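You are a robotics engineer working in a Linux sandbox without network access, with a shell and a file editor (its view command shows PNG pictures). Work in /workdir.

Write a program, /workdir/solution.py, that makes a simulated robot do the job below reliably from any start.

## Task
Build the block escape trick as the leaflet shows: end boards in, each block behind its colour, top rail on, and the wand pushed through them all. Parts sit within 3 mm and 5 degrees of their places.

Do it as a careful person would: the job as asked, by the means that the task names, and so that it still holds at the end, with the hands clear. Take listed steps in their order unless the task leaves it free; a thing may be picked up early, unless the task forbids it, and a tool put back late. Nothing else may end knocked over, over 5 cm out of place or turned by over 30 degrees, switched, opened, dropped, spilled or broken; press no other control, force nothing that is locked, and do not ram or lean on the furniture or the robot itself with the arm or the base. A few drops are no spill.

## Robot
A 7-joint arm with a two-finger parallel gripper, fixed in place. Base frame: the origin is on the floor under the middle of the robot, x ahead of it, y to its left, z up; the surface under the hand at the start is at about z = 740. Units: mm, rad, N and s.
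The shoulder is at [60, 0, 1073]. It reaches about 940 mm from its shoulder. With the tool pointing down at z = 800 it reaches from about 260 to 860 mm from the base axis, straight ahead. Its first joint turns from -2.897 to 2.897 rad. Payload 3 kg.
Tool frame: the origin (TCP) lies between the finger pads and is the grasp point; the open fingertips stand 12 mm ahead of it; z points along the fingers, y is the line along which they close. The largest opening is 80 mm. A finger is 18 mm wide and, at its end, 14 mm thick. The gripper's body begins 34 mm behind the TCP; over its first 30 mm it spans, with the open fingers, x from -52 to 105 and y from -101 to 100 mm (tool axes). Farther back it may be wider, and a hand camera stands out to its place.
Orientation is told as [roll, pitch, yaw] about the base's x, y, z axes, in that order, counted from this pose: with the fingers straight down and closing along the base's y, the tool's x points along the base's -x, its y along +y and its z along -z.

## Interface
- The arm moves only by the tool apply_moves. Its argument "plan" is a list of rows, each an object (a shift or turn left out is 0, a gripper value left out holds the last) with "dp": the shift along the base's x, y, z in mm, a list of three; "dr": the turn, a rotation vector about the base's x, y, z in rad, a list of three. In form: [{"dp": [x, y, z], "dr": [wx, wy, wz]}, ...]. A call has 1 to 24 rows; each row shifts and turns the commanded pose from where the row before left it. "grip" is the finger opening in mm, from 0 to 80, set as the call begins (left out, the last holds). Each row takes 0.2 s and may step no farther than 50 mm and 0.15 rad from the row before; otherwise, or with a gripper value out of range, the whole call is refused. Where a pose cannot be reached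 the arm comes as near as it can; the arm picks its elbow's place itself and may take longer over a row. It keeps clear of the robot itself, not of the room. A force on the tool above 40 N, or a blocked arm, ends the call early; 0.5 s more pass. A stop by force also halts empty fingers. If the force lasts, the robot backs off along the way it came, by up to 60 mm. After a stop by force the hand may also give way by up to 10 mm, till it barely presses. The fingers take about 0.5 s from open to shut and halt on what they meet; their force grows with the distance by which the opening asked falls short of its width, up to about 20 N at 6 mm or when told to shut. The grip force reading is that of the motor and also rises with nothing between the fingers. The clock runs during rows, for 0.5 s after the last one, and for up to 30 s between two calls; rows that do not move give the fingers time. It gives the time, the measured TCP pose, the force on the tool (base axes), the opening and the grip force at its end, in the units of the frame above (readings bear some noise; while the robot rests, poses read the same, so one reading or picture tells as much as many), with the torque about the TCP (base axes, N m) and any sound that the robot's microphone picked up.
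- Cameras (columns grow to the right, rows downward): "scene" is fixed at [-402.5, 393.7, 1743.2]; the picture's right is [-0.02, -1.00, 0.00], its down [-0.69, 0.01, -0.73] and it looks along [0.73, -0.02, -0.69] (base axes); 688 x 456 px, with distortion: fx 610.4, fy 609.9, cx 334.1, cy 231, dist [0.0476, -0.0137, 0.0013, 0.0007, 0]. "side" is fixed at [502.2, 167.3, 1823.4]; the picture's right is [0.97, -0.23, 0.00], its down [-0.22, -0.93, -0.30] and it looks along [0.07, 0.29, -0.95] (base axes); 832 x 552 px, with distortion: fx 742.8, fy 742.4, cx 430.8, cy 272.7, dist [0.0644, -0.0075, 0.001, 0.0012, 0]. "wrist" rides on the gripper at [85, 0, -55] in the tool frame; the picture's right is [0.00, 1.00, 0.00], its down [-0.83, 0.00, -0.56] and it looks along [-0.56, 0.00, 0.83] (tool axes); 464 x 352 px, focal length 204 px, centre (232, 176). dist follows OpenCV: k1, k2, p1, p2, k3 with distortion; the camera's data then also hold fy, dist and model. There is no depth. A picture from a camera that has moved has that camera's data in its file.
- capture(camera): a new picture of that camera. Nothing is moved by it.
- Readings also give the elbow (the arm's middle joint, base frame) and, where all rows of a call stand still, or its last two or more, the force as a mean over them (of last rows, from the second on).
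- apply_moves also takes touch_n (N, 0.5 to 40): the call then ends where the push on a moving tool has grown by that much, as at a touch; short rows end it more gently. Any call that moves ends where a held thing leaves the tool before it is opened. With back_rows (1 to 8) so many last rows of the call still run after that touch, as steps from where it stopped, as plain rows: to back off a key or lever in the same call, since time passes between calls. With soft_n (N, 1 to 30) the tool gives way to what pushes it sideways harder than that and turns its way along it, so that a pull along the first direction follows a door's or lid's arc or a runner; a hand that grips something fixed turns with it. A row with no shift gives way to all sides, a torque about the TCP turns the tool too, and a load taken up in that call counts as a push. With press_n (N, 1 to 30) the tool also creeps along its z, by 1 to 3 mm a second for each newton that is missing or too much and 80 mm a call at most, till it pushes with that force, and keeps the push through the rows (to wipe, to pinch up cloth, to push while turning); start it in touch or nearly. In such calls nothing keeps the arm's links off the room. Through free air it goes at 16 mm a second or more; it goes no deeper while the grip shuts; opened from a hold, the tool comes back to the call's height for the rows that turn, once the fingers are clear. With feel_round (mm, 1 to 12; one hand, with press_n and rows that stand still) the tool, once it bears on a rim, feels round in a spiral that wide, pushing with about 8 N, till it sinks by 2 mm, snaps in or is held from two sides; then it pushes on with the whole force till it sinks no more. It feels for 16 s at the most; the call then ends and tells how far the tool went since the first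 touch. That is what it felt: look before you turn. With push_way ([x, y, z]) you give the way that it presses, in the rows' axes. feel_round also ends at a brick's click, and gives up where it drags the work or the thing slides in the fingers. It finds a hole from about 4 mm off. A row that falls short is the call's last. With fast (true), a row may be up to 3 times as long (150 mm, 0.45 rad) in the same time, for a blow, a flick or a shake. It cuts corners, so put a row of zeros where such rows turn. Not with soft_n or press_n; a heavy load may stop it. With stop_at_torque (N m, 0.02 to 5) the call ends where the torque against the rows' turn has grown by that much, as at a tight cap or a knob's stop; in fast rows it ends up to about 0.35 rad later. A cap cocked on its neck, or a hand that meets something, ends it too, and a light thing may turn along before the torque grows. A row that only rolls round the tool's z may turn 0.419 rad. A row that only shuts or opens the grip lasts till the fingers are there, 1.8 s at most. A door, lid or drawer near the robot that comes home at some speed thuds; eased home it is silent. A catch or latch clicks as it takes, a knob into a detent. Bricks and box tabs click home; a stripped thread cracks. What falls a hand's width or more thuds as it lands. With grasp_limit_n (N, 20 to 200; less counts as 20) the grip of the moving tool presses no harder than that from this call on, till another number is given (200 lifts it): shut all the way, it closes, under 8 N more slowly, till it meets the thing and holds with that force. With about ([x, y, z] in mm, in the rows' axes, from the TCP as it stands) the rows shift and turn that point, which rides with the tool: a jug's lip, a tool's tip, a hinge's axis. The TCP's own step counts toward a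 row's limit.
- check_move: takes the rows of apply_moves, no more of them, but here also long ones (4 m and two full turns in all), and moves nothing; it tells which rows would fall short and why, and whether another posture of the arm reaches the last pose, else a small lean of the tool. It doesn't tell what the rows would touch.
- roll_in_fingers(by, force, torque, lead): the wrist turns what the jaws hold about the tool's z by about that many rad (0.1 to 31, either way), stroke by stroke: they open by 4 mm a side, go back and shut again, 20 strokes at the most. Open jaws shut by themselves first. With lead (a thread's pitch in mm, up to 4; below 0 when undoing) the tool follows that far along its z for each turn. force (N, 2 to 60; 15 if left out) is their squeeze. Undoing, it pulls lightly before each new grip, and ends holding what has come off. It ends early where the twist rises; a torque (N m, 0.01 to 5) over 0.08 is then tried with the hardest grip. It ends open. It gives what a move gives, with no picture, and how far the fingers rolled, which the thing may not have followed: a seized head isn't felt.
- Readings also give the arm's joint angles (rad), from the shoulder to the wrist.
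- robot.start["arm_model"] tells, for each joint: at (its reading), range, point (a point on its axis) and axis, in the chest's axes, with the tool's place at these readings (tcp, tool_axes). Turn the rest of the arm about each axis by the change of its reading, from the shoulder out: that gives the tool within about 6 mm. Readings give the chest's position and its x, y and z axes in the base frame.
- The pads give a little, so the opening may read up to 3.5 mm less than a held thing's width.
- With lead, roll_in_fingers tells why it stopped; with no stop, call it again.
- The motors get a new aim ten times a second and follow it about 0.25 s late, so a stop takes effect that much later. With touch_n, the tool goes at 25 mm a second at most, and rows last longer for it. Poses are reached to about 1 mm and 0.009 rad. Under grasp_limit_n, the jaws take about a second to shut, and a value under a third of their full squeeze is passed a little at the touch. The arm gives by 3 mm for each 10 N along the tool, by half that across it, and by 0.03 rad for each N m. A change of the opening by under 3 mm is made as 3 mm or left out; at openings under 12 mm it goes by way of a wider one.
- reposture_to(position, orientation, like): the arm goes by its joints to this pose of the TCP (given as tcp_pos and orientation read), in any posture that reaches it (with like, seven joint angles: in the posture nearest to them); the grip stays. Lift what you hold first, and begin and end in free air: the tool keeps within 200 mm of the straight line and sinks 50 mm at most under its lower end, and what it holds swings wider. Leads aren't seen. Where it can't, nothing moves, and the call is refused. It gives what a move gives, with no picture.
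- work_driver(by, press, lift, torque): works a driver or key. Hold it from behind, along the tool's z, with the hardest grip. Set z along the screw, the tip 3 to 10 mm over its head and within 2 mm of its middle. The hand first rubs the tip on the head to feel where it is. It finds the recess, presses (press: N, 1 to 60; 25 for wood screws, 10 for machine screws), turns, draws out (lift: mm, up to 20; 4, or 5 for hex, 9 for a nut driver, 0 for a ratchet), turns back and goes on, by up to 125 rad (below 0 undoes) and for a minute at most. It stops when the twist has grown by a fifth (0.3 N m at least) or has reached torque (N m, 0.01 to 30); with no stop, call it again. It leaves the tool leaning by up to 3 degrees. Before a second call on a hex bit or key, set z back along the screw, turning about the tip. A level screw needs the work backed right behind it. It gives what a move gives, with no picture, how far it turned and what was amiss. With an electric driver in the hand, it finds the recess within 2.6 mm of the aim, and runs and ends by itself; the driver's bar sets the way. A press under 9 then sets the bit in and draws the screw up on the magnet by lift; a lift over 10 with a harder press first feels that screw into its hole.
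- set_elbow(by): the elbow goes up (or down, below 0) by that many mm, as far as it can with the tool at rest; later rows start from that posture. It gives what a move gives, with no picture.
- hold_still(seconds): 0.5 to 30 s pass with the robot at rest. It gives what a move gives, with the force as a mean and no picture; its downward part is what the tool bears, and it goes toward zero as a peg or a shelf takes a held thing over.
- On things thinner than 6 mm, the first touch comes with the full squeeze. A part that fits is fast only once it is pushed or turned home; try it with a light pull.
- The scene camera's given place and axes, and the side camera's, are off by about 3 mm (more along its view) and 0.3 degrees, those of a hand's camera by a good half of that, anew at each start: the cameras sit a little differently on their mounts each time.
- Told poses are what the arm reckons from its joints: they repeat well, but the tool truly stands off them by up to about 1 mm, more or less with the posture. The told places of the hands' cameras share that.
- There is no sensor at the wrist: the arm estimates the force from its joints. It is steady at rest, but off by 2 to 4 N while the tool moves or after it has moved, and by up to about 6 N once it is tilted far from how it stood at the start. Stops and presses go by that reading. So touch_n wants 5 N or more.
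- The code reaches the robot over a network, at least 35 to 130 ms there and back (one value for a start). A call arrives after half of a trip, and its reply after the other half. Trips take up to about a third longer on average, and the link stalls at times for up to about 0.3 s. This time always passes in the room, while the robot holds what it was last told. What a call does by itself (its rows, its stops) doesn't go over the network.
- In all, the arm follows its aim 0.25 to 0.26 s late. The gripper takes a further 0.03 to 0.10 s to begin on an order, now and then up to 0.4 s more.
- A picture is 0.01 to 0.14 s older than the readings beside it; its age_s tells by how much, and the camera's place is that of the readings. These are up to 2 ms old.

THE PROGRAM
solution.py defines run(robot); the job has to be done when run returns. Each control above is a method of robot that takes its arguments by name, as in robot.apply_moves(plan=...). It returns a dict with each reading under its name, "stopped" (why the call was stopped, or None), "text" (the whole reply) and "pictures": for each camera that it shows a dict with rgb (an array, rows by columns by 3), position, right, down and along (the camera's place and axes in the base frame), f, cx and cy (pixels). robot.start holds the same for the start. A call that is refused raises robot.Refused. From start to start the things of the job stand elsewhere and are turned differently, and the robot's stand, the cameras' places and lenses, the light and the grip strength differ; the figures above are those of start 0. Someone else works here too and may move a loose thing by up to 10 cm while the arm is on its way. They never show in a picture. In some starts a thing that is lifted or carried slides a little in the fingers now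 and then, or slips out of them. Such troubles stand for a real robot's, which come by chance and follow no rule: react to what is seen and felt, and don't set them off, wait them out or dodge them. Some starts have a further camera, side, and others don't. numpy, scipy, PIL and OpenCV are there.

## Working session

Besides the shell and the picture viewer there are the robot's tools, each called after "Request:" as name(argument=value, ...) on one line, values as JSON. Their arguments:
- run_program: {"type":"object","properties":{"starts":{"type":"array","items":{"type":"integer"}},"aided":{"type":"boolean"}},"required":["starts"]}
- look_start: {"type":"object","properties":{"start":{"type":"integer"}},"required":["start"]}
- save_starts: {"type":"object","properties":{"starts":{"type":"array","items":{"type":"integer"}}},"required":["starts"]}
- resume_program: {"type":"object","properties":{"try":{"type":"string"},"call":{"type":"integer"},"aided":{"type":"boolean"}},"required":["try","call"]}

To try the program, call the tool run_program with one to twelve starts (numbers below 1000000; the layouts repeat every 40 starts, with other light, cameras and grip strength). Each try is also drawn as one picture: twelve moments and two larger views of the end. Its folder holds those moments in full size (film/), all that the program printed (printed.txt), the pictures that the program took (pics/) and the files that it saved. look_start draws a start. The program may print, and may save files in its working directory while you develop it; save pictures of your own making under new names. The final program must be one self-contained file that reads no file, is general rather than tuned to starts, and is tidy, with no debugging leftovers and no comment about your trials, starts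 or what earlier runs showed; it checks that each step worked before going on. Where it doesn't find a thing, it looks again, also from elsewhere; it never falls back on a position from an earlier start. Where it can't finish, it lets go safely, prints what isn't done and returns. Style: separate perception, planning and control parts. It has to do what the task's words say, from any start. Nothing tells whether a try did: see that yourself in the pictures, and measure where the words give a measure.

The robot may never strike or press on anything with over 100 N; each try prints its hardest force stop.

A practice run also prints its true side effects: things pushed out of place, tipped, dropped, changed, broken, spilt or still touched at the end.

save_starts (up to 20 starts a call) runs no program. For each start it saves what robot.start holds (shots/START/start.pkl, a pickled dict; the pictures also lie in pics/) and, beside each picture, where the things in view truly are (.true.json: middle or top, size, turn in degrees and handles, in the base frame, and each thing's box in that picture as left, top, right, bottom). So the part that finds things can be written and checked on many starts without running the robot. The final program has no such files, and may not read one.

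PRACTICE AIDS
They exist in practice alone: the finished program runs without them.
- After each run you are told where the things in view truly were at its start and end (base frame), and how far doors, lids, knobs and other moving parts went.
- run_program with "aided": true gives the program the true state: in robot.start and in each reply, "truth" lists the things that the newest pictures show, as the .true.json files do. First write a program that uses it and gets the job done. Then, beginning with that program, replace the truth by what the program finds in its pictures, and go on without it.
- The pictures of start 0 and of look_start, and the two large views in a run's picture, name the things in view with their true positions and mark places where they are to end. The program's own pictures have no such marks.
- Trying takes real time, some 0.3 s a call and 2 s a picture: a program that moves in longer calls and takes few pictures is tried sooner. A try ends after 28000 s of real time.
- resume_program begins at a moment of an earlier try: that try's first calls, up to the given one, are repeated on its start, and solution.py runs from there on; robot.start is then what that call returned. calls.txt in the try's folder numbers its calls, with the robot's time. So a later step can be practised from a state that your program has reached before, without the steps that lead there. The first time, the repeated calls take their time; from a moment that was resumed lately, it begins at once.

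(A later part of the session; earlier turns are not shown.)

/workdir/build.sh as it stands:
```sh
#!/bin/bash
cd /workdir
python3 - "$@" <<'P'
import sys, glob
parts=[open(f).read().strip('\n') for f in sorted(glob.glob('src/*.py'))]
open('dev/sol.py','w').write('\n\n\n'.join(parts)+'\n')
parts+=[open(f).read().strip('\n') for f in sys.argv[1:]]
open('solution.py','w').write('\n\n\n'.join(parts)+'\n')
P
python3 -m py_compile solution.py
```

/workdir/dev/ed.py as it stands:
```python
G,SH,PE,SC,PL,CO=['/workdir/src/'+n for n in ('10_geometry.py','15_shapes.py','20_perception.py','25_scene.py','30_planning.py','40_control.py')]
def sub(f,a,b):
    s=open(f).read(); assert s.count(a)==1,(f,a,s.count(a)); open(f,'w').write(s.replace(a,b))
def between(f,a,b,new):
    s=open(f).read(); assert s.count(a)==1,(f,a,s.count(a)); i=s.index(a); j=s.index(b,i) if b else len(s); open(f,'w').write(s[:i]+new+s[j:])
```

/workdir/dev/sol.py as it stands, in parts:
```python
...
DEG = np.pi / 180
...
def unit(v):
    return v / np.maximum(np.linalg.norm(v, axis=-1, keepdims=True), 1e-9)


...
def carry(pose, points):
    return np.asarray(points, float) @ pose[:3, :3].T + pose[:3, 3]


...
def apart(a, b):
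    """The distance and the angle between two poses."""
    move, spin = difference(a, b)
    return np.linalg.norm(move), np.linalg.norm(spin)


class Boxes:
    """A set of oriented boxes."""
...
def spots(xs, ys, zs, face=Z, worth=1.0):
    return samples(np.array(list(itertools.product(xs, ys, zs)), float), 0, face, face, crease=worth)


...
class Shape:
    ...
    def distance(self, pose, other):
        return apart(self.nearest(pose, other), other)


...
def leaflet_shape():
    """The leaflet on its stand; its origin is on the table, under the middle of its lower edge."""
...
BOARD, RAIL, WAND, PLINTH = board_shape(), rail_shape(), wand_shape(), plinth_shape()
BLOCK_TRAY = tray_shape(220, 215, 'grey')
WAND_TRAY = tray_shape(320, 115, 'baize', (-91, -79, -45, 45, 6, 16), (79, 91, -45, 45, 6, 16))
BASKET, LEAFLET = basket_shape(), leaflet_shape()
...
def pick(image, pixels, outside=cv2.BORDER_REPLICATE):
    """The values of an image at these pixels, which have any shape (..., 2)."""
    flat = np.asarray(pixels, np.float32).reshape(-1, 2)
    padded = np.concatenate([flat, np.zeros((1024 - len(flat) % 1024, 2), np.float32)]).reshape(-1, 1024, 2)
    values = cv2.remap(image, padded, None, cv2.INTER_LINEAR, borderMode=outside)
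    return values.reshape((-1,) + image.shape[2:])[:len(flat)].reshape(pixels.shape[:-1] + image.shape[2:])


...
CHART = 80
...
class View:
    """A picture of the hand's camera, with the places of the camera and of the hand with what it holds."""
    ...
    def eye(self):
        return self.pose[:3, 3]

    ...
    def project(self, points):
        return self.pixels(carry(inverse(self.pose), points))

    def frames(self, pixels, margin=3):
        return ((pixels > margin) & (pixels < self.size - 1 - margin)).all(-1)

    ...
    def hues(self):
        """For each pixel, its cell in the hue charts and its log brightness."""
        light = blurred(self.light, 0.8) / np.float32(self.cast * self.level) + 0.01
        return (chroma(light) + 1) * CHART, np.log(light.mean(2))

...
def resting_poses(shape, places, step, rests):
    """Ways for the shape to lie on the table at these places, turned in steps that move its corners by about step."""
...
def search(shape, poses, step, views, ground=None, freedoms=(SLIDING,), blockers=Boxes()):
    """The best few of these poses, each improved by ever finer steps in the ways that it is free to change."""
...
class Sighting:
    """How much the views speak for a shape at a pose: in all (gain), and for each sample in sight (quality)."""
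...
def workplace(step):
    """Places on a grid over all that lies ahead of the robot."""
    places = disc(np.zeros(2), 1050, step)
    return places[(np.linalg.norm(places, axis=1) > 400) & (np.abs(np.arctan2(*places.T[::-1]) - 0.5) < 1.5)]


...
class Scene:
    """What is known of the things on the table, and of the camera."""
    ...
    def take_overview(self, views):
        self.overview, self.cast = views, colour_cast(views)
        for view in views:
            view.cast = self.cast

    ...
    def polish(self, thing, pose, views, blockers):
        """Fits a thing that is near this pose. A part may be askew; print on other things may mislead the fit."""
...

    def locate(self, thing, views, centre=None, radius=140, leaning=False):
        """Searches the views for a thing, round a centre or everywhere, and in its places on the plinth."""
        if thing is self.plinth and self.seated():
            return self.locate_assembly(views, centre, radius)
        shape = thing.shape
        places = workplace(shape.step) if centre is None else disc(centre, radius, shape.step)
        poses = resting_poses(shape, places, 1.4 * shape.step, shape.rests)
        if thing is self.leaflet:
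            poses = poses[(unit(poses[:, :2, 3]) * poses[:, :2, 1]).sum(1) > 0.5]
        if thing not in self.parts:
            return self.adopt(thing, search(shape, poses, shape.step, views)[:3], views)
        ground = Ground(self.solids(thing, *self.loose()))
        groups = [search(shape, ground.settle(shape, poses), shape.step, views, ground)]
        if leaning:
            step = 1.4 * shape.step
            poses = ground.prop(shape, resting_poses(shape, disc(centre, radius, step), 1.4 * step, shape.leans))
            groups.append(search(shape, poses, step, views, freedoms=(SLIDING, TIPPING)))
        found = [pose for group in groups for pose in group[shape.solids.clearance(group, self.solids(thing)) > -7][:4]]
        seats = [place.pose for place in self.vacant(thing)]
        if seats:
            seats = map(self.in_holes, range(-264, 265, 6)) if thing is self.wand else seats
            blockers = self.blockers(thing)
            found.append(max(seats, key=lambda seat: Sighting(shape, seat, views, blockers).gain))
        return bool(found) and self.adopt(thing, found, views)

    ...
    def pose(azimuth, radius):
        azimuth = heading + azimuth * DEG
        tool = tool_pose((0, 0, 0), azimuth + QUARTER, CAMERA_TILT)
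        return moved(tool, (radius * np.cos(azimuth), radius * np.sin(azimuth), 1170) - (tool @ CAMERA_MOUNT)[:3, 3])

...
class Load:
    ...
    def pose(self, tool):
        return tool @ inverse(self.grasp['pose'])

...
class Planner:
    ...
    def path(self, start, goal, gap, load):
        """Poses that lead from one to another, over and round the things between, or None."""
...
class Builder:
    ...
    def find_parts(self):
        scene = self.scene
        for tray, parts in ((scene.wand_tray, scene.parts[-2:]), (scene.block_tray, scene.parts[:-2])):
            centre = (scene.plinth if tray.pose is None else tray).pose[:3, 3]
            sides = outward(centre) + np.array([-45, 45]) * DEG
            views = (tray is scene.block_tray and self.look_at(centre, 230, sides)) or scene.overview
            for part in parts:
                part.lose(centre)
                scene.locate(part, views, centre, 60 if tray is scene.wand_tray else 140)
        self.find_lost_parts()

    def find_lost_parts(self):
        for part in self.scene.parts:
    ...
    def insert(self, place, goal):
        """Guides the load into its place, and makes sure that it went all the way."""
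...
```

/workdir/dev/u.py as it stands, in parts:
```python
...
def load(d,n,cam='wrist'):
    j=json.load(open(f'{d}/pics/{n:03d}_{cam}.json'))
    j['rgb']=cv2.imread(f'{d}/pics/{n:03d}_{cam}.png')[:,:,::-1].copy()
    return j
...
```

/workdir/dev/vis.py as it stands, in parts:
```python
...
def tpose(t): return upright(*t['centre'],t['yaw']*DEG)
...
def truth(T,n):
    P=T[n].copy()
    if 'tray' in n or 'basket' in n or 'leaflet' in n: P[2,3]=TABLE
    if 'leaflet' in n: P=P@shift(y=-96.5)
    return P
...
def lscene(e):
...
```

View /workdir/v/m.png

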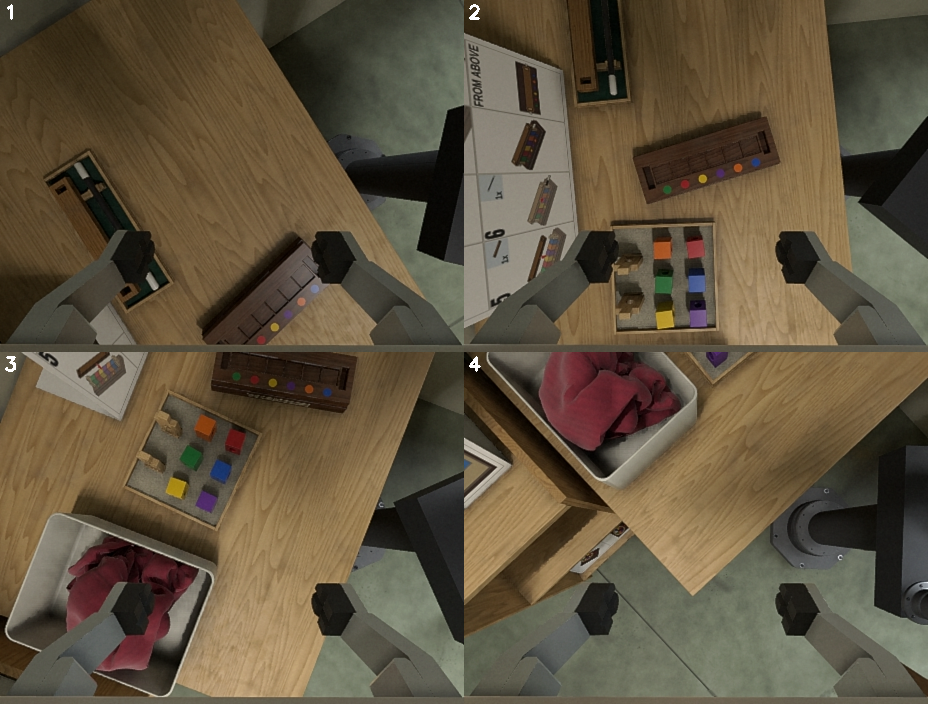

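```bash
cd /workdir/dev && sed -n 40,90p vis.py; ls -d ../runs/*/log.pkl | wc -l; python3 - <<'P'
import pickle
d=pickle.load(open('/workdir/runs/025_start160/log.pkl','rb'))
for v in d['views'][:4]:
    print([ (t['name'],t['centre'],t.get('yaw')) for t in v['truth'] if t['name'] in('block escape leaflet','washing basket','block tray','wand tray')])
P
```

```text
                if n=='end board': n+=str(k%2)
                T[n]=tpose(t)
        yield s,[(l['tag'],View(l['pic'],l['tool'],l['gap'],np.eye(4))) for l in d['log'] if l['cam']=='wrist'],T
def truth(T,n):
    P=T[n].copy()
    if 'tray' in n or 'basket' in n or 'leaflet' in n: P[2,3]=TABLE
    if 'leaflet' in n: P=P@shift(y=-96.5)
    return P
SH={'weighted plinth':PLINTH,'block tray':BLOCK_TRAY,'wand tray':WAND_TRAY,'washing basket':BASKET,'block escape leaflet':LEAFLET,'end board0':BOARD,'end board1':BOARD,'top rail':RAIL,'black wand':WAND,**{c+' block':s for c,s in BLOCKS.items()}}
def solids(T,names):
    b=Boxes()
    for n in names: b=b+SH[n].solids.at(truth(T,n))
    return b
def runlog(d):
    d=glob.glob(f'/workdir/runs/{d}*')[0] if not d.startswith('/') else d
    return {e['n']:e for e in pickle.load(open(d+'/log.pkl','rb'))['views']}
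def lview(e): return View(e['pic'],e['tool'],e['gap'],e['mount'],e['cast'])
def lscene(e):
    sc=Scene(); sc.mount,sc.cast=e['mount'],e['cast']
    for t,(n,p,s) in zip(sc.furniture+sc.parts,e['poses']): t.pose=p
    if e['load']:
        c=[t for t in sc.parts if t.name==e['load'][0]]
        P=e['tool']@inverse(e['load'][1])
        t=c[0] if len(c)==1 else min(c,key=lambda t:[s for n,p,s in e['poses']][(sc.furniture+sc.parts).index(t)]*1e4+apart(t.pose,P)[0])
        t.pose=P; sc.held=t
    return sc
def lscene2(e):
    sc=lscene(e); sc.dots=['green','red','yellow','purple','orange','blue']; sc.plinth.shape=plinth_shape(sc.dots); assign_places(sc)
    for t,(n,p,s) in zip(sc.furniture+sc.parts,e['poses']):
        if s: t.seat=min(sc.vacant(t),key=lambda pl:apart(pl.pose,t.pose)[0])
    return sc
def terr(e,name,P):
    ts=[t for t in e['truth'] if t['name']==name]
    if not ts: return np.full(4,np.nan)
    t=min(ts,key=lambda t:np.linalg.norm(P[:3,3]-t['centre'])); return np.array([*(P[:3,3]-t['centre']),wrap(yaw_of(P)-t['yaw']*DEG,np.pi)/DEG])
92
[('wand tray', [856.0, 304.0, 751.0], -45.0)]
[('block tray', [421.0, 613.0, 746.0], -49.0), ('block escape leaflet', [775.0, 633.0, 873.0], -45.0)]
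[('washing basket', [226.0, 834.0, 782.0], -135.0), ('block tray', [421.0, 613.0, 746.0], -49.0)]
[]
```

```bash
cd /workdir/dev && mkdir -p ../surveys && cat > mksurv.py <<'P'
from vis import *
import os
for f in sorted(glob.glob('/workdir/runs/*/log.pkl')):
    s=int(re.search(r'start(\d+)',f).group(1)); o=f'/workdir/surveys/{s}.pkl'
    if os.path.exists(o): continue
    d=pickle.load(open(f,'rb'))
    if 'views' not in d: continue
    T={}
    for v in d['views']:
        for t in v['truth'] or []:
            if t['name'] in ('block escape leaflet','washing basket','block tray','wand tray','weighted plinth'): T.setdefault(t['name'],tpose(t))
    if not T or d['views'][0]['call']>4: continue
    pickle.dump(([{k:v[k] for k in('pic','tool','gap')} for v in d['views'][:8]],T),open(o,'wb'))
P
python3 mksurv.py; ls ../surveys | wc -l
cat > t60.py <<'P'
from vis import *
import sol
def surveys(which=None):
    for f in sorted(glob.glob('/workdir/surveys/*.pkl'),key=lambda f:int(re.search(r'(\d+).pkl',f).group(1))):
        s=int(re.search(r'(\d+).pkl',f).group(1))
        if which and s not in which: continue
        V,T=pickle.load(open(f,'rb')); V=[View(e['pic'],e['tool'],e['gap'],np.eye(4)) for e in V]
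        sc=Scene(); sc.take_overview(V[:4])
        for v in V: v.cast=sc.cast
        yield s,sc,V,T
if __name__=='__main__':
  for s,sc,V,T in surveys():
    if 'block escape leaflet' not in T: print(s,'no truth'); continue
    P=truth(T,'block escape leaflet')
    pts=carry(P,LEAFLET.colours['white'][:42]['point']); br=[];ch=[]
    for v in V[:4]:
        px=v.project(pts); ok=v.frames(px)&(pick(v.free,px)>0.9)
        br+=list(pick(v.hues()[1],px)[ok]); ch+=list(pick(v.hues()[0],px)[ok]/CHART-1)
    g=Sighting(LEAFLET,P,V[:4],Boxes())
    print(s,'r%.0f'%np.linalg.norm(P[:2,3]),'n',len(br),'bright %.2f'%np.median(br),np.median(ch,0),'q%.0f/%.2f'%(g.gain,g.quality),end=' | ' if s%2 else '\n')
P
python3 t60.py
```

```text
63
0 r905 n 22 bright 0.73 [ 0. -0.] q44/0.65
5 r809 n 35 bright 0.72 [-0.   -0.01] q59/0.55 | 11 r911 n 23 bright 0.85 [ 0. -0.] q43/0.66 | 14 r806 n 36 bright 0.54 [ 0. -0.] q57/0.61
22 r887 n 25 bright 1.06 [ 0. -0.] q39/0.63
23 r855 n 29 bright 0.51 [ 0. -0.] q36/0.45 | 45 r809 n 35 bright 0.65 [0. 0.] q57/0.63 | 80 r905 n 23 bright 1.01 [ 0. -0.] q36/0.63
81 r809 n 33 bright 0.67 [0. 0.] q61/0.61 | 82 r799 n 37 bright 0.63 [0. 0.] q53/0.51
83 r850 n 31 bright 0.60 [ 0. -0.] q41/0.49 | 84 r849 n 30 bright 0.67 [0.   0.01] q41/0.57
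85 r809 n 33 bright 0.88 [ 0.   -0.01] q63/0.59 | 86 r852 n 28 bright 0.67 [ 0. -0.] q35/0.44
87 r800 n 35 bright 0.69 [ 0.   -0.01] q48/0.51 | 88 r802 n 35 bright 0.77 [ 0.   -0.01] q68/0.66
89 r859 n 30 bright 0.70 [ 0. -0.] q32/0.40 | 90 r899 n 23 bright 0.97 [0. 0.] q37/0.61
91 r911 n 22 bright 0.90 [-0. -0.] q42/0.65 | 92 r852 n 29 bright 0.66 [0.01 0.  ] q41/0.47
93 r848 n 32 bright 0.92 [ 0. -0.] q33/0.43 | 94 r806 n 34 bright 0.50 [ 0. -0.] q46/0.49
95 r899 n 22 bright 0.69 [0. 0.] q45/0.64 | 96 r809 n 38 bright 0.88 [ 0.   -0.02] q49/0.45
97 r806 n 39 bright 0.99 [ 0. -0.] q69/0.64 | 98 r809 n 33 bright 0.87 [-0. -0.] q66/0.63
99 r855 n 28 bright 0.72 [ 0. -0.] q48/0.60 | 100 r897 n 22 bright 0.91 [ 0. -0.] q37/0.61
101 r858 n 26 bright 0.68 [0. 0.] q43/0.55 | 102 r887 n 25 bright 0.85 [0. 0.] q34/0.47
103 r855 n 28 bright 0.82 [ 0.   -0.01] q54/0.64 | 104 r848 n 31 bright 0.74 [0. 0.] q45/0.61
105 r811 n 37 bright 0.69 [ 0. -0.] q54/0.60 | 106 r873 n 28 bright 1.01 [-0.   -0.02] q40/0.62
107 r798 n 36 bright 0.55 [ 0.   -0.01] q67/0.65 | 108 r809 n 34 bright 0.69 [ 0.   -0.01] q63/0.59
109 r903 n 24 bright 0.73 [ 0. -0.] q32/0.46 | 110 r848 n 30 bright 0.78 [0. 0.] q43/0.60
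111 r809 n 36 bright 0.73 [-0. -0.] q55/0.62 | 112 r853 n 29 bright 0.48 [ 0.   -0.01] q49/0.58
113 r809 n 34 bright 0.75 [0. 0.] q51/0.64 | 114 r803 n 35 bright 0.62 [ 0. -0.] q72/0.67
115 r799 n 35 bright 0.81 [ 0. -0.] q60/0.59 | 116 r854 n 26 bright 0.75 [-0. -0.] q41/0.49
117 r799 n 37 bright 0.75 [ 0.   -0.01] q70/0.65 | 118 r851 n 32 bright 0.81 [ 0. -0.] q44/0.59
119 r799 n 36 bright 0.71 [ 0.   -0.01] q55/0.53 | 121 r810 n 34 bright 0.55 [ 0.   -0.01] q66/0.66 | 134 r806 n 35 bright 0.68 [ 0. -0.] q53/0.60
135 r899 n 24 bright 0.70 [-0.  0.] q47/0.67 | 148 r809 n 37 bright 0.87 [0. 0.] q68/0.61
155 r799 n 34 bright 0.54 [ 0.   -0.01] q52/0.57 | 158 r851 n 30 bright 0.78 [0. 0.] q52/0.61
160 r905 n 22 bright 0.69 [ 0. -0.] q26/0.45
161 r809 n 33 bright 0.77 [-0.   -0.01] q54/0.61 | 162 r799 n 38 bright 0.78 [0. 0.] q64/0.60
163 r850 n 29 bright 0.61 [-0.   -0.01] q30/0.42 | 164 r849 n 30 bright 0.64 [ 0.   -0.01] q56/0.66
165 r809 n 32 bright 0.84 [ 0.   -0.01] q64/0.61 | 166 r852 n 30 bright 0.45 [ 0. -0.] q44/0.52
167 r800 n 37 bright 0.44 [ 0.   -0.01] q50/0.57 | 168 r802 n 36 bright 0.56 [0. 0.] q67/0.66
169 r859 n 28 bright 0.74 [0.   0.01] q41/0.57 | 
```

```bash
cd /workdir/dev && cat > t61.py <<'P'
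from t60 import *
import copy
def variant(k):
    sh=leaflet_shape()
    if k>=1:
        sh.colours['oak']=spots(np.linspace(-240,240,7),[-15],[0],worth=2.0)
    return sh
SHS=[variant(0),variant(1)]
res=[]
for s,sc,V,T in surveys():
    P=truth(T,'block escape leaflet'); V=V[:4]
    places=workplace(40); poses=resting_poses(LEAFLET,places,56,LEAFLET.rests)
    poses=poses[(unit(poses[:, :2, 3]) * poses[:, :2, 1]).sum(1) > 0.5]
    far=np.linalg.norm(poses[:,:2,3],axis=1)>np.linalg.norm(T['weighted plinth'][:2,3])+50
    off=np.linalg.norm(poses[:,:2,3]-P[:2,3],axis=1)>250
    row=[s]
    for sh in SHS:
        def best(ps):
            c=search(sh,ps,40,V)[:3]; g=[sc.polish(type('T',(),dict(shape=sh)),p,V,Boxes()) for p in c]
            return max(g,key=lambda x:x.gain)
        t=best(poses[far]); a=best(poses[off]); b=best(poses[off&far])
        row+=[apart(t.pose,P)[0],t.gain,t.quality,a.gain,a.quality,b.gain,b.quality]
    res.append(row)
res=np.array(res); np.save('/tmp/leaf.npy',res)
np.set_printoptions(precision=2,suppress=True)
for k in (0,1):
    r=res[:,1+7*k:8+7*k]
    print('variant',k,'err max',np.sort(r[:,0])[-4:],'gain min',np.sort(r[:,1])[:4],'q min',np.sort(r[:,2])[:4]); print(' any false: margin',np.sort(r[:,1]-r[:,3])[:5],'q',np.sort(r[:,4])[-3:],' far false: margin',np.sort(r[:,1]-r[:,5])[:5],'q',np.sort(r[:,6])[-3:])
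P
time python3 t61.py
```

```text
variant 0 err max [4.58 4.91 5.25 5.97] gain min [37.51 38.88 39.8  39.92] q min [0.55 0.56 0.59 0.6 ]
 any false: margin [-3.28  5.58 13.86 13.93 16.21] q [0.58 0.61 0.63]  far false: margin [12.24 14.49 16.21 16.77 19.14] q [0.58 0.6  0.63]
variant 1 err max [4.58 4.91 5.25 6.47] gain min [41.31 42.72 43.43 43.54] q min [0.49 0.52 0.54 0.55]
 any false: margin [13.51 15.04 15.78 17.01 18.66] q [0.46 0.47 0.48]  far false: margin [ 5.32 15.04 19.13 19.91 22.14] q [0.48 0.49 0.51]
real	4m25.769s
user	4m23.115s
sys	0m0.453s
```

```bash
cd /workdir/dev && cat > t62.py <<'P'
from t60 import *
import time
names={'block escape leaflet':LEAFLET,'washing basket':BASKET,'block tray':BLOCK_TRAY,'wand tray':WAND_TRAY,'weighted plinth':PLINTH}
res={n:[] for n in names}
part=int(sys.argv[1])
for k,(s,sc,V,T) in enumerate(surveys()):
    if k%2!=part: continue
    for n,sh in names.items():
        if n not in T: continue
        P=truth(T,n)
        poses=resting_poses(sh,workplace(sh.step),1.4*sh.step,sh.rests)
        if sh is LEAFLET:
            poses=poses[(unit(poses[:, :2, 3]) * poses[:, :2, 1]).sum(1) > 0.5]
            poses=poses[np.linalg.norm(poses[:,:2,3],axis=1)>np.linalg.norm(T['weighted plinth'][:2,3])]
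        d=np.linalg.norm(poses[:,:2,3]-P[:2,3],axis=1)
        row=[s]
        for W in ((V[:4],V) if sh in (LEAFLET,BASKET) else (V[:4],)):
            def best(ps):
                c=search(sh,ps,sh.step,W)[:2]; g=[sc.polish(type('T',(),dict(shape=sh)),p,W,Boxes()) for p in c]
                return max(g,key=lambda x:x.gain)
            t=best(poses[d<80]); a=best(poses[d>sh.radius*0.7])
            row+=[sh.distance(t.pose,P)[0],t.gain,t.quality,t.merit,a.gain,a.quality]
        res[n].append(row)
pickle.dump(res,open(f'/tmp/furn{part}.pkl','wb'))
P
(OMP_NUM_THREADS=1 python3 t62.py 0 & OMP_NUM_THREADS=1 python3 t62.py 1; wait); cat > t63.py <<'P'
import pickle,numpy as np
np.set_printoptions(precision=2,suppress=True,linewidth=200)
R=[pickle.load(open(f'/tmp/furn{p}.pkl','rb')) for p in (0,1)]
for n in R[0]:
    res=np.array(R[0][n]+R[1][n])
    for k in range(res.shape[1]//6):
        r=res[:,1+6*k:7+6*k]; m=r[:,1]/np.maximum(r[:,4],1)
        print(n,4+4*k,len(r),'err',np.sort(r[:,0])[-2:],'q min',np.sort(r[:,2])[:3],'merit',np.sort(r[:,3])[:2],'ratio',np.sort(m)[:4],res[np.argsort(m)[:3],0],'false q',np.sort(r[:,5])[-2:])
P
python3 t63.py
```

```text
block escape leaflet 4 63 err [5.26 5.97] q min [0.55 0.56 0.59] merit [1.21 1.22] ratio [1.51 1.58 1.62 1.63] [100.  93.  23.] false q [0.6  0.63]
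block escape leaflet 8 63 err [5.5 5.8] q min [0.51 0.52 0.53] merit [0.96 1.11] ratio [1.26 1.69 1.74 1.85] [100.  23. 106.] false q [0.5  0.57]
washing basket 4 63 err [48.04 64.26] q min [0.37 0.43 0.46] merit [0.56 0.62] ratio [1.02 1.06 1.3  1.76] [111.  91. 105.] false q [0.48 0.48]
washing basket 8 63 err [48.04 51.23] q min [0.37 0.38 0.48] merit [0.55 0.62] ratio [0.82 1.07 1.22 1.37] [11. 89. 91.] false q [0.52 0.52]
block tray 4 63 err [5.66 5.98] q min [0.4  0.42 0.43] merit [1.06 1.07] ratio [2.11 2.25 2.42 2.82] [ 95.  91. 135.] false q [0.31 0.33]
wand tray 4 63 err [5.07 8.38] q min [0.36 0.37 0.37] merit [0.95 1.01] ratio [1.3  1.33 1.43 1.47] [167.  22.  82.] false q [0.2  0.42]
weighted plinth 4 63 err [5.09 6.68] q min [0.46 0.47 0.47] merit [0.89 0.95] ratio [1.8  1.87 1.95 1.97] [109.  89. 112.] false q [0.33 0.34]
```

```bash
cd /workdir/dev && python3 - <<'P'
import sys; sys.path.insert(0,'/workdir/dev')
from ed import *
sub(SC,'''        if thing is self.leaflet:
            poses = poses[(unit(poses[:, :2, 3]) * poses[:, :2, 1]).sum(1) > 0.5]
''','''        if thing is self.leaflet:
            poses = poses[self.is_backdrop(poses)]
''')
sub(SC,'''    def locate(self, thing, views, centre=None, radius=140, leaning=False):''','''    def is_backdrop(self, poses):
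        """Whether poses are, as the leaflet's is, farther off than the plinth and facing the robot."""
        places, nearest = poses[:, :2, 3], 0 if self.plinth.pose is None else np.linalg.norm(self.plinth.pose[:2, 3])
        return ((unit(places) * poses[:, :2, 1]).sum(1) > 0.5) & (np.linalg.norm(places, axis=1) > nearest)

    def locate(self, thing, views, centre=None, radius=140, leaning=False):''')
P
cd .. && ./build.sh dev/hook.py && cd dev && cat > t64.py <<'P'
from t60 import *
names=['weighted plinth','block tray','wand tray','washing basket','block escape leaflet']
part=int(sys.argv[1])
for k,(s,sc,V,T) in enumerate(surveys()):
    if k%2!=part: continue
    out=[]
    for t,n in zip(sc.furniture,names):
        r=sc.locate(t,V[:4])
        if n not in T: out.append(f'{n} notruth {r}'); continue
        if not r: out.append(f'{n} NOT FOUND'); continue
        d,a=t.shape.distance(t.pose,truth(T,n))
        if d>10 or a>3*DEG: out.append(f'{n} off {d:.0f} {a/DEG:.0f} at {t.pose[:2,3]} true {T[n][:2,3]}')
    if out: print(s,out)
P
(OMP_NUM_THREADS=1 python3 t64.py 0 & OMP_NUM_THREADS=1 python3 t64.py 1; wait)
```

```text
166 ['washing basket off 3 4 at [ 83.75 902.8 ] true [ 85. 905.]']
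11 ['washing basket off 31 1 at [ 64.2  952.66] true [ 85. 976.]']
89 ['washing basket off 1 4 at [ 50.98 939.96] true [ 50. 940.]']
91 ['washing basket off 64 1 at [ 41.26 928.93] true [ 85. 976.]']
169 ['washing basket off 48 1 at [ 14.18 907.93] true [ 50. 940.]']
```

```bash
cd /workdir/dev && cat > t65.py <<'P'
from vis import *
part=int(sys.argv[1]); seen=set()
for k,d in enumerate(sorted(glob.glob('/workdir/runs/0[12]*/log.pkl'))):
    s=int(re.search(r'start(\d+)',d).group(1))
    if s in seen or s%2!=part: continue
    L=pickle.load(open(d,'rb')).get('views')
    if not L or len(L)<11 or L[0]['call']>4: continue
    try: T=pickle.load(open(f'/workdir/surveys/{s}.pkl','rb'))[1]
    except Exception: continue
    if 'washing basket' not in T or np.linalg.norm(T['washing basket'][:2,3])<880: continue
    seen.add(s)
    sc=lscene(L[10]); P=truth(T,'washing basket')
    if sc.basket.pose is None: print(s,'none'); continue
    V=[View(e['pic'],e['tool'],e['gap'],L[10]['mount'],L[10]['cast']) for e in L[:10]]
    a=BASKET.distance(sc.basket.pose,P)[0]; p0=sc.basket.pose
    out=[]
    for W in (V[:4]+V[8:10],V[8:10]):
        sc.basket.pose=p0
        r=sc.locate(sc.basket,W,p0[:3,3],100); out.append('%s %.0f'%(r,BASKET.distance(sc.basket.pose,P)[0]))
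    print(s,'%.0f'%a,out,end=' | ')
P
(OMP_NUM_THREADS=1 python3 t65.py 0 >/tmp/a & OMP_NUM_THREADS=1 python3 t65.py 1 > /tmp/b; wait); cat /tmp/a /tmp/b
```

```text
106 25 ['True 4', 'False 25'] | 108 2 ['True 2', 'False 2'] | 86 3 ['True 3', 'False 3'] | 90 6 ['True 5', 'False 6'] | 100 3 ['True 3', 'False 3'] | 96 2 ['True 1', 'False 2'] | 98 3 ['True 3', 'False 3'] | 116 2 ['True 1', 'False 2'] | 148 2 ['True 2', 'False 2'] | 166 3 ['True 2', 'False 3'] | 5 2 ['True 1', 'True 3'] | 11 3 ['True 3', 'False 3'] | 23 3 ['True 3', 'False 3'] | 45 3 ['True 2', 'False 3'] | 89 4 ['True 2', 'False 4'] | 91 64 ['True 64', 'False 64'] | 85 2 ['True 1', 'False 2'] | 95 4 ['True 4', 'False 4'] | 97 3 ['True 3', 'False 3'] | 99 1 ['True 1', 'False 1'] | 101 3 ['True 1', 'False 3'] | 103 1 ['True 1', 'False 1'] | 105 6 ['False 6', 'False 6'] | 109 2 ['True 2', 'False 2'] | 111 6 ['True 2', 'False 6'] | 113 3 ['True 2', 'False 3'] | 135 3 ['True 3', 'False 3'] | 165 3 ['True 3', 'False 3'] | 169 48 ['True 1', 'False 48'] | 
```

```bash
cd /workdir && python3 - <<'P'
import sys; sys.path.insert(0,'/workdir/dev')
from ed import *
sub(CO,'''                scene.locate(part, views, centre, 60 if tray is scene.wand_tray else 140)
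''','''                scene.locate(part, views, centre, 60 if tray is scene.wand_tray else 140)
        if scene.basket.pose is not None:
            scene.locate(scene.basket, scene.overview + views, scene.basket.pose[:3, 3], 100)
''')
P
./build.sh dev/hook.py
```

```text
(no output)
```

Request:
run_program(starts=[160,170,171,172,173,174,175,176,177,178], aided=true)

```text
start 160: the program ran to its end; ended at 385 s after 217 calls; force stops 0; side effects: none; picture: runs/026_start160/film.png
truly, at the start (base frame, mm): weighted plinth middle [506.0, 374.0, 755.0], turned -124.0 degrees; green block middle [420.0, 612.0, 762.0], turned -54.0 degrees; red block middle [415.0, 520.0, 762.0], turned -43.0 degrees; yellow block middle [377.0, 662.0, 762.0], turned -133.0 degrees; purple block middle [328.0, 619.0, 762.0], turned -49.0 degrees; orange block middle [463.0, 562.0, 762.0], turned 41.0 degrees; blue block middle [372.0, 570.0, 762.0], turned 41.0 degrees; end board middle [444.0, 686.0, 774.0], turned -49.0 degrees; end board middle [497.0, 626.0, 774.0], turned -49.0 degrees; top rail middle [871.0, 320.0, 762.0], turned -45.0 degrees; black wand middle [836.0, 284.0, 762.0], turned -45.0 degrees; block tray middle [421.0, 613.0, 746.0], turned -49.0 degrees; red t-shirt middle [225.0, 828.0, 790.0], its own corners (two of the hem, then the upper outer ends) [[264.0, 728.0, 746.0], [254.0, 763.0, 745.0], [321.0, 787.0, 774.0], [311.0, 777.0, 748.0]], the middle of its top edge [199.0, 884.0, 823.0], 12% lying open
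truly, at the end (base frame, mm): weighted plinth middle [507.0, 374.0, 755.0], turned -124.0 degrees; green block middle [556.0, 449.0, 781.0], turned -124.0 degrees; red block middle [537.0, 419.0, 781.0], turned -124.0 degrees; yellow block middle [516.0, 389.0, 781.0], turned -124.0 degrees; purple block middle [497.0, 359.0, 781.0], turned -124.0 degrees; orange block middle [476.0, 329.0, 781.0], turned 56.0 degrees; blue block middle [456.0, 299.0, 781.0], turned 56.0 degrees; end board middle [441.0, 276.0, 786.0], turned -124.0 degrees; end board middle [572.0, 472.0, 786.0], turned -124.0 degrees; top rail middle [506.0, 373.0, 807.0], turned 56.0 degrees; black wand middle [506.0, 374.0, 780.0], turned 56.0 degrees; block escape leaflet middle [775.0, 633.0, 873.0], turned -45.0 degrees; block tray middle [421.0, 613.0, 746.0], turned -49.0 degrees; wand tray middle [855.0, 304.0, 751.0], turned -45.0 degrees

start 170: the program ran to its end; ended at 375 s after 221 calls; force stops 0; side effects: none; picture: runs/026_start170/film.png
truly, at the start (base frame, mm): weighted plinth middle [490.0, 527.0, 755.0], turned -160.0 degrees; green block middle [328.0, 698.0, 762.0], turned -52.0 degrees; red block middle [327.0, 606.0, 762.0], turned -41.0 degrees; yellow block middle [283.0, 746.0, 762.0], turned -131.0 degrees; purple block middle [237.0, 703.0, 762.0], turned -47.0 degrees; orange block middle [374.0, 650.0, 762.0], turned 43.0 degrees; blue block middle [282.0, 654.0, 762.0], turned 43.0 degrees; end board middle [350.0, 773.0, 774.0], turned -47.0 degrees; end board middle [405.0, 715.0, 774.0], turned -47.0 degrees; top rail middle [787.0, 397.0, 762.0], turned -47.0 degrees; black wand middle [751.0, 363.0, 762.0], turned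 -47.0 degrees
truly, at the end (base frame, mm): weighted plinth middle [490.0, 527.0, 755.0], turned -160.0 degrees; green block middle [574.0, 558.0, 781.0], turned -160.0 degrees; red block middle [541.0, 546.0, 781.0], turned 20.0 degrees; yellow block middle [507.0, 534.0, 781.0], turned -160.0 degrees; purple block middle [474.0, 522.0, 781.0], turned -160.0 degrees; orange block middle [439.0, 509.0, 781.0], turned 20.0 degrees; blue block middle [406.0, 497.0, 781.0], turned 20.0 degrees; end board middle [380.0, 487.0, 786.0], turned 20.0 degrees; end board middle [601.0, 568.0, 786.0], turned 20.0 degrees; top rail middle [490.0, 528.0, 807.0], turned 20.0 degrees; black wand middle [489.0, 527.0, 780.0], turned 20.0 degrees; block tray middle [330.0, 700.0, 746.0], turned -47.0 degrees; block escape leaflet middle [693.0, 715.0, 873.0], turned -45.0 degrees; wand tray middle [771.0, 381.0, 751.0], turned -47.0 degrees

start 171: the program ran to its end; ended at 562 s after 309 calls; force stops 0; side effects: none; picture: runs/026_start171/film.png
truly, at the start (base frame, mm): weighted plinth middle [501.0, 457.0, 755.0], turned -39.0 degrees; green block middle [266.0, 758.0, 762.0], turned -31.0 degrees; red block middle [297.0, 671.0, 762.0], turned -20.0 degrees; yellow block middle [207.0, 787.0, 762.0], turned -110.0 degrees; purple block middle [180.0, 746.0, 762.0], turned 162.0 degrees; orange block middle [315.0, 743.0, 762.0], turned -113.0 degrees; blue block middle [238.0, 700.0, 762.0], turned 64.0 degrees; end board middle [260.0, 836.0, 774.0], turned -26.0 degrees; end board middle [332.0, 800.0, 774.0], turned -26.0 degrees; top rail middle [717.0, 468.0, 762.0], turned -45.0 degrees; black wand middle [682.0, 432.0, 762.0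], turned -45.0 degrees; wand tray middle [701.0, 452.0, 751.0], turned -45.0 degrees
truly, at the end (base frame, mm): weighted plinth middle [501.0, 457.0, 755.0], turned -39.0 degrees; green block middle [431.0, 514.0, 781.0], turned -38.0 degrees; red block middle [459.0, 491.0, 781.0], turned -39.0 degrees; yellow block middle [487.0, 469.0, 781.0], turned 141.0 degrees; purple block middle [515.0, 447.0, 781.0], turned 141.0 degrees; orange block middle [543.0, 424.0, 781.0], turned 141.0 degrees; blue block middle [571.0, 401.0, 781.0], turned -39.0 degrees; end board middle [592.0, 384.0, 786.0], turned -39.0 degrees; end board middle [409.0, 531.0, 786.0], turned 141.0 degrees; top rail middle [501.0, 458.0, 807.0], turned -39.0 degrees; black wand middle [501.0, 458.0, 780.0], turned -39.0 degrees; block tray middle [267.0, 760.0, 746.0], turned -26.0 degrees; block escape leaflet middle [606.0, 803.0, 873.0], turned -46.0 degrees; wand tray middle [702.0, 453.0, 751.0], turned -45.0 degrees

start 172: the program ran to its end; ended at 387 s after 225 calls; force stops 0; side effects: none; picture: runs/026_start172/film.png
truly, at the start (base frame, mm): weighted plinth middle [619.0, 261.0, 755.0], turned -46.0 degrees; green block middle [359.0, 578.0, 762.0], turned -41.0 degrees; red block middle [374.0, 488.0, 762.0], turned -30.0 degrees; yellow block middle [305.0, 617.0, 762.0], turned -120.0 degrees; purple block middle [267.0, 566.0, 762.0], turned -36.0 degrees; orange block middle [412.0, 539.0, 762.0], turned 54.0 degrees; blue block middle [321.0, 527.0, 762.0], turned 54.0 degrees; end board middle [366.0, 656.0, 774.0], turned -36.0 degrees; end board middle [430.0, 609.0, 774.0], turned -36.0 degrees; top rail middle [824.0, 288.0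, 762.0], turned -42.0 degrees; black wand middle [790.0, 251.0, 762.0], turned -42.0 degrees
truly, at the end (base frame, mm): weighted plinth middle [619.0, 261.0, 755.0], turned -46.0 degrees; green block middle [557.0, 326.0, 781.0], turned -47.0 degrees; red block middle [582.0, 300.0, 781.0], turned -46.0 degrees; yellow block middle [606.0, 274.0, 781.0], turned 133.0 degrees; purple block middle [631.0, 248.0, 781.0], turned -46.0 degrees; orange block middle [656.0, 222.0, 781.0], turned -46.0 degrees; blue block middle [681.0, 196.0, 781.0], turned -46.0 degrees; end board middle [700.0, 176.0, 786.0], turned -46.0 degrees; end board middle [538.0, 346.0, 786.0], turned -46.0 degrees; top rail middle [618.0, 261.0, 807.0], turned -46.0 degrees; black wand middle [618.0, 261.0, 780.0], turned 134.0 degrees; block tray middle [360.0, 580.0, 746.0], turned -36.0 degrees; block escape leaflet middle [718.0, 619.0, 873.0], turned -45.0 degrees; wand tray middle [809.0, 272.0, 751.0], turned -42.0 degrees

start 173: the program ran to its end; ended at 500 s after 265 calls; force stops 0; side effects: none; picture: runs/026_start173/film.png
truly, at the start (base frame, mm): weighted plinth middle [388.0, 417.0, 755.0], turned -169.0 degrees; green block middle [274.0, 683.0, 762.0], turned -141.0 degrees; red block middle [294.0, 572.0, 762.0], turned -52.0 degrees; yellow block middle [231.0, 717.0, 762.0], turned -128.0 degrees; purple block middle [187.0, 671.0, 762.0], turned -44.0 degrees; orange block middle [326.0, 625.0, 762.0], turned 46.0 degrees; blue block middle [234.0, 625.0, 762.0], turned 46.0 degrees; end board middle [297.0, 747.0, 774.0], turned -44.0 degrees; end board middle [354.0, 691.0, 774.0], turned -44.0 degrees; top rail middle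 [757.0, 358.0, 762.0], turned -43.0 degrees; black wand middle [722.0, 321.0, 762.0], turned -43.0 degrees; wand tray middle [742.0, 342.0, 751.0], turned -43.0 degrees
truly, at the end (base frame, mm): weighted plinth middle [388.0, 417.0, 755.0], turned -169.0 degrees; green block middle [477.0, 435.0, 781.0], turned -169.0 degrees; red block middle [441.0, 428.0, 781.0], turned 11.0 degrees; yellow block middle [405.0, 421.0, 781.0], turned -169.0 degrees; purple block middle [370.0, 414.0, 781.0], turned 11.0 degrees; orange block middle [335.0, 407.0, 781.0], turned 11.0 degrees; blue block middle [300.0, 400.0, 781.0], turned 11.0 degrees; end board middle [273.0, 395.0, 786.0], turned 11.0 degrees; end board middle [503.0, 440.0, 786.0], turned -169.0 degrees; top rail middle [389.0, 418.0, 807.0], turned 11.0 degrees; black wand middle [388.0, 418.0, 780.0], turned 11.0 degrees; wand tray middle [742.0, 342.0, 751.0], turned -43.0 degrees; block escape leaflet middle [655.0, 680.0, 873.0], turned -45.0 degrees; block tray middle [280.0, 672.0, 746.0], turned -44.0 degrees

start 174: the program ran to its end; ended at 410 s after 241 calls; force stops 0; side effects: none; picture: runs/026_start174/film.png
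truly, at the start (base frame, mm): weighted plinth middle [564.0, -81.0, 755.0], turned 5.0 degrees; green block middle [628.0, 173.0, 762.0], turned -99.0 degrees; red block middle [560.0, 111.0, 762.0], turned -88.0 degrees; yellow block middle [632.0, 239.0, 762.0], turned -178.0 degrees; purple block middle [568.0, 243.0, 762.0], turned -94.0 degrees; orange block middle [624.0, 107.0, 762.0], turned -4.0 degrees; blue block middle [564.0, 177.0, 762.0], turned -4.0 degrees; end board middle [697.0, 209.0, 774.0], turned -94.0 degrees; end board middle [692.0, 129.0, 774.0], turned -94.0 degrees; top rail middle [742.0, -390.0, 762.0], turned -90.0 degrees; black wand middle [692.0, -390.0, 762.0], turned -90.0 degrees; block tray middle [630.0, 173.0, 746.0], turned -94.0 degrees; red t-shirt middle [644.0, 426.0, 790.0], its own corners (two of the hem, then the upper outer ends) [[601.0, 328.0, 746.0], [619.0, 360.0, 745.0], [684.0, 330.0, 774.0], [669.0, 330.0, 748.0]], the middle of its top edge [666.0, 484.0, 823.0], 12% lying open; washing basket middle [650.0, 430.0, 782.0], turned 180.0 degrees
truly, at the end (base frame, mm): weighted plinth middle [564.0, -81.0, 755.0], turned 5.0 degrees; green block middle [475.0, -89.0, 781.0], turned -175.0 degrees; red block middle [511.0, -86.0, 781.0], turned -175.0 degrees; yellow block middle [546.0, -83.0, 781.0], turned -175.0 degrees; purple block middle [581.0, -80.0, 781.0], turned -175.0 degrees; orange block middle [618.0, -77.0, 781.0], turned 5.0 degrees; blue block middle [654.0, -73.0, 781.0], turned 5.0 degrees; end board middle [681.0, -71.0, 786.0], turned -175.0 degrees; end board middle [447.0, -92.0, 786.0], turned -175.0 degrees; top rail middle [565.0, -81.0, 807.0], turned 5.0 degrees; black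 wand middle [564.0, -81.0, 780.0], turned 5.0 degrees; block escape leaflet middle [897.0, -96.0, 873.0], turned -90.0 degrees; block tray middle [630.0, 173.0, 746.0], turned -94.0 degrees; wand tray middle [720.0, -390.0, 751.0], turned -90.0 degrees

start 175: the program ran to its end; ended at 384 s after 224 calls; force stops 0; side effects: none; picture: runs/026_start175/film.png
truly, at the start (base frame, mm): weighted plinth middle [477.0, 423.0, 755.0], turned 157.0 degrees; green block middle [327.0, 691.0, 762.0], turned -44.0 degrees; red block middle [339.0, 600.0, 762.0], turned -33.0 degrees; yellow block middle [276.0, 733.0, 762.0], turned -123.0 degrees; purple block middle [236.0, 683.0, 762.0], turned -39.0 degrees; orange block middle [364.0, 652.0, 762.0], turned 106.0 degrees; blue block middle [287.0, 641.0, 762.0], turned 51.0 degrees; end board middle [338.0, 769.0, 774.0], turned -39.0 degrees; end board middle [401.0, 719.0, 774.0], turned -39.0 degrees; top rail middle [799.0, 390.0, 762.0], turned -47.0 degrees; black wand middle [763.0, 355.0, 762.0], turned -47.0 degrees
truly, at the end (base frame, mm): weighted plinth middle [476.0, 422.0, 755.0], turned 156.0 degrees; green block middle [559.0, 386.0, 781.0], turned -24.0 degrees; red block middle [526.0, 400.0, 781.0], turned -24.0 degrees; yellow block middle [493.0, 414.0, 781.0], turned 156.0 degrees; purple block middle [459.0, 429.0, 781.0], turned -24.0 degrees; orange block middle [427.0, 444.0, 781.0], turned 157.0 degrees; blue block middle [394.0, 458.0, 781.0], turned -24.0 degrees; end board middle [584.0, 374.0, 786.0], turned -23.0 degrees; end board middle [369.0, 469.0, 786.0], turned -24.0 degrees; top rail middle [476.0, 422.0, 807.0], turned -24.0 degrees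; black wand middle [475.0, 422.0, 780.0], turned -24.0 degrees; block tray middle [329.0, 693.0, 746.0], turned -39.0 degrees; block escape leaflet middle [682.0, 725.0, 873.0], turned -45.0 degrees

start 176: the program ran to its end; ended at 350 s after 211 calls; force stops 0; side effects: none; picture: runs/026_start176/film.png
truly, at the start (base frame, mm): weighted plinth middle [565.0, 107.0, 755.0], turned 156.0 degrees; green block middle [609.0, 347.0, 762.0], turned -93.0 degrees; red block middle [562.0, 265.0, 762.0], turned -64.0 degrees; yellow block middle [606.0, 413.0, 762.0], turned -172.0 degrees; purple block middle [542.0, 411.0, 762.0], turned -88.0 degrees; orange block middle [612.0, 282.0, 762.0], turned 2.0 degrees; blue block middle [545.0, 345.0, 762.0], turned 2.0 degrees; end board middle [674.0, 390.0, 774.0], turned -88.0 degrees; end board middle [677.0, 310.0, 774.0], turned -88.0 degrees; top rail middle [739.0, -208.0, 762.0], turned -91.0 degrees; black wand middle [689.0, -208.0, 762.0], turned -91.0 degrees; wand tray middle [717.0, -208.0, 751.0], turned -91.0 degrees; block escape leaflet middle [895.0, 130.0, 873.0], turned -90.0 degrees
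truly, at the end (base frame, mm): weighted plinth middle [565.0, 107.0, 755.0], turned 156.0 degrees; green block middle [648.0, 71.0, 781.0], turned -24.0 degrees; red block middle [615.0, 85.0, 781.0], turned -24.0 degrees; yellow block middle [582.0, 100.0, 781.0], turned 156.0 degrees; purple block middle [549.0, 115.0, 781.0], turned 156.0 degrees; orange block middle [517.0, 129.0, 781.0], turned -24.0 degrees; blue block middle [484.0, 144.0, 781.0], turned -24.0 degrees; end board middle [673.0, 60.0, 786.0], turned -24.0 degrees; end board middle [458.0, 155.0, 786.0], turned -24.0 degrees; top rail middle [565.0, 107.0, 807.0], turned -24.0 degrees; black wand middle [566.0, 108.0, 780.0], turned -24.0 degrees; block escape leaflet middle [895.0, 130.0, 873.0], turned -90.0 degrees; wand tray middle [716.0, -208.0, 751.0], turned -90.0 degrees; block tray middle [611.0, 348.0, 746.0], turned -88.0 degrees

start 177: the program ran to its end; ended at 375 s after 214 calls; force stops 0; side effects: none; picture: runs/026_start177/film.png
truly, at the start (base frame, mm): weighted plinth middle [608.0, 73.0, 755.0], turned -9.0 degrees; green block middle [630.0, 358.0, 762.0], turned -109.0 degrees; red block middle [552.0, 309.0, 762.0], turned -98.0 degrees; yellow block middle [646.0, 422.0, 762.0], turned 172.0 degrees; purple block middle [584.0, 437.0, 762.0], turned -104.0 degrees; orange block middle [615.0, 294.0, 762.0], turned -14.0 degrees; blue block middle [568.0, 353.0, 762.0], turned 81.0 degrees; end board middle [705.0, 381.0, 774.0], turned -104.0 degrees; end board middle [686.0, 303.0, 774.0], turned -104.0 degrees; top rail middle [787.0, -262.0, 762.0], turned -88.0 degrees; black wand middle [737.0, -263.0, 762.0], turned -88.0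 degrees; block tray middle [632.0, 357.0, 746.0], turned -104.0 degrees
truly, at the end (base frame, mm): weighted plinth middle [608.0, 73.0, 755.0], turned -9.0 degrees; green block middle [519.0, 87.0, 781.0], turned 171.0 degrees; red block middle [554.0, 81.0, 781.0], turned 170.0 degrees; yellow block middle [590.0, 75.0, 781.0], turned 171.0 degrees; purple block middle [626.0, 69.0, 781.0], turned 171.0 degrees; orange block middle [661.0, 64.0, 781.0], turned -9.0 degrees; blue block middle [697.0, 58.0, 781.0], turned -9.0 degrees; end board middle [492.0, 92.0, 786.0], turned 171.0 degrees; end board middle [724.0, 54.0, 786.0], turned 171.0 degrees; top rail middle [608.0, 73.0, 807.0], turned -9.0 degrees; black wand middle [607.0, 73.0, 780.0], turned -9.0 degrees; block escape leaflet middle [883.0, 175.0, 873.0], turned -91.0 degrees; block tray middle [632.0, 357.0, 746.0], turned -104.0 degrees; wand tray middle [765.0, -262.0, 751.0], turned -88.0 degrees

start 178: the program ran to its end; ended at 369 s after 218 calls; force stops 0; side effects: none; picture: runs/026_start178/film.png
truly, at the start (base frame, mm): weighted plinth middle [526.0, 4.0, 755.0], turned -101.0 degrees; green block middle [619.0, 350.0, 762.0], turned -88.0 degrees; red block middle [560.0, 291.0, 762.0], turned 52.0 degrees; yellow block middle [610.0, 427.0, 762.0], turned -88.0 degrees; purple block middle [547.0, 408.0, 762.0], turned -83.0 degrees; orange block middle [627.0, 284.0, 762.0], turned 7.0 degrees; blue block middle [555.0, 342.0, 762.0], turned 7.0 degrees; end board middle [680.0, 398.0, 774.0], turned -83.0 degrees; end board middle [690.0, 319.0, 774.0], turned -83.0 degrees; top rail middle [742.0, -190.0, 762.0], turned -90.0 degrees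; black wand middle [692.0, -190.0, 762.0], turned -90.0 degrees
truly, at the end (base frame, mm): weighted plinth middle [526.0, 4.0, 755.0], turned -101.0 degrees; green block middle [542.0, 92.0, 781.0], turned -100.0 degrees; red block middle [536.0, 56.0, 781.0], turned 79.0 degrees; yellow block middle [529.0, 21.0, 781.0], turned -101.0 degrees; purple block middle [523.0, -14.0, 781.0], turned -101.0 degrees; orange block middle [516.0, -50.0, 781.0], turned -101.0 degrees; blue block middle [509.0, -85.0, 781.0], turned -101.0 degrees; end board middle [504.0, -112.0, 786.0], turned -101.0 degrees; end board middle [547.0, 119.0, 786.0], turned -101.0 degrees; top rail middle [526.0, 5.0, 807.0], turned -101.0 degrees; black wand middle [526.0, 4.0, 780.0], turned 79.0 degrees; block tray middle [621.0, 350.0, 746.0], turned -83.0 degrees; block escape leaflet middle [895.0, 130.0, 873.0], turned -90.0 degrees; wand tray middle [720.0, -190.0, 751.0], turned -90.0 degrees
```

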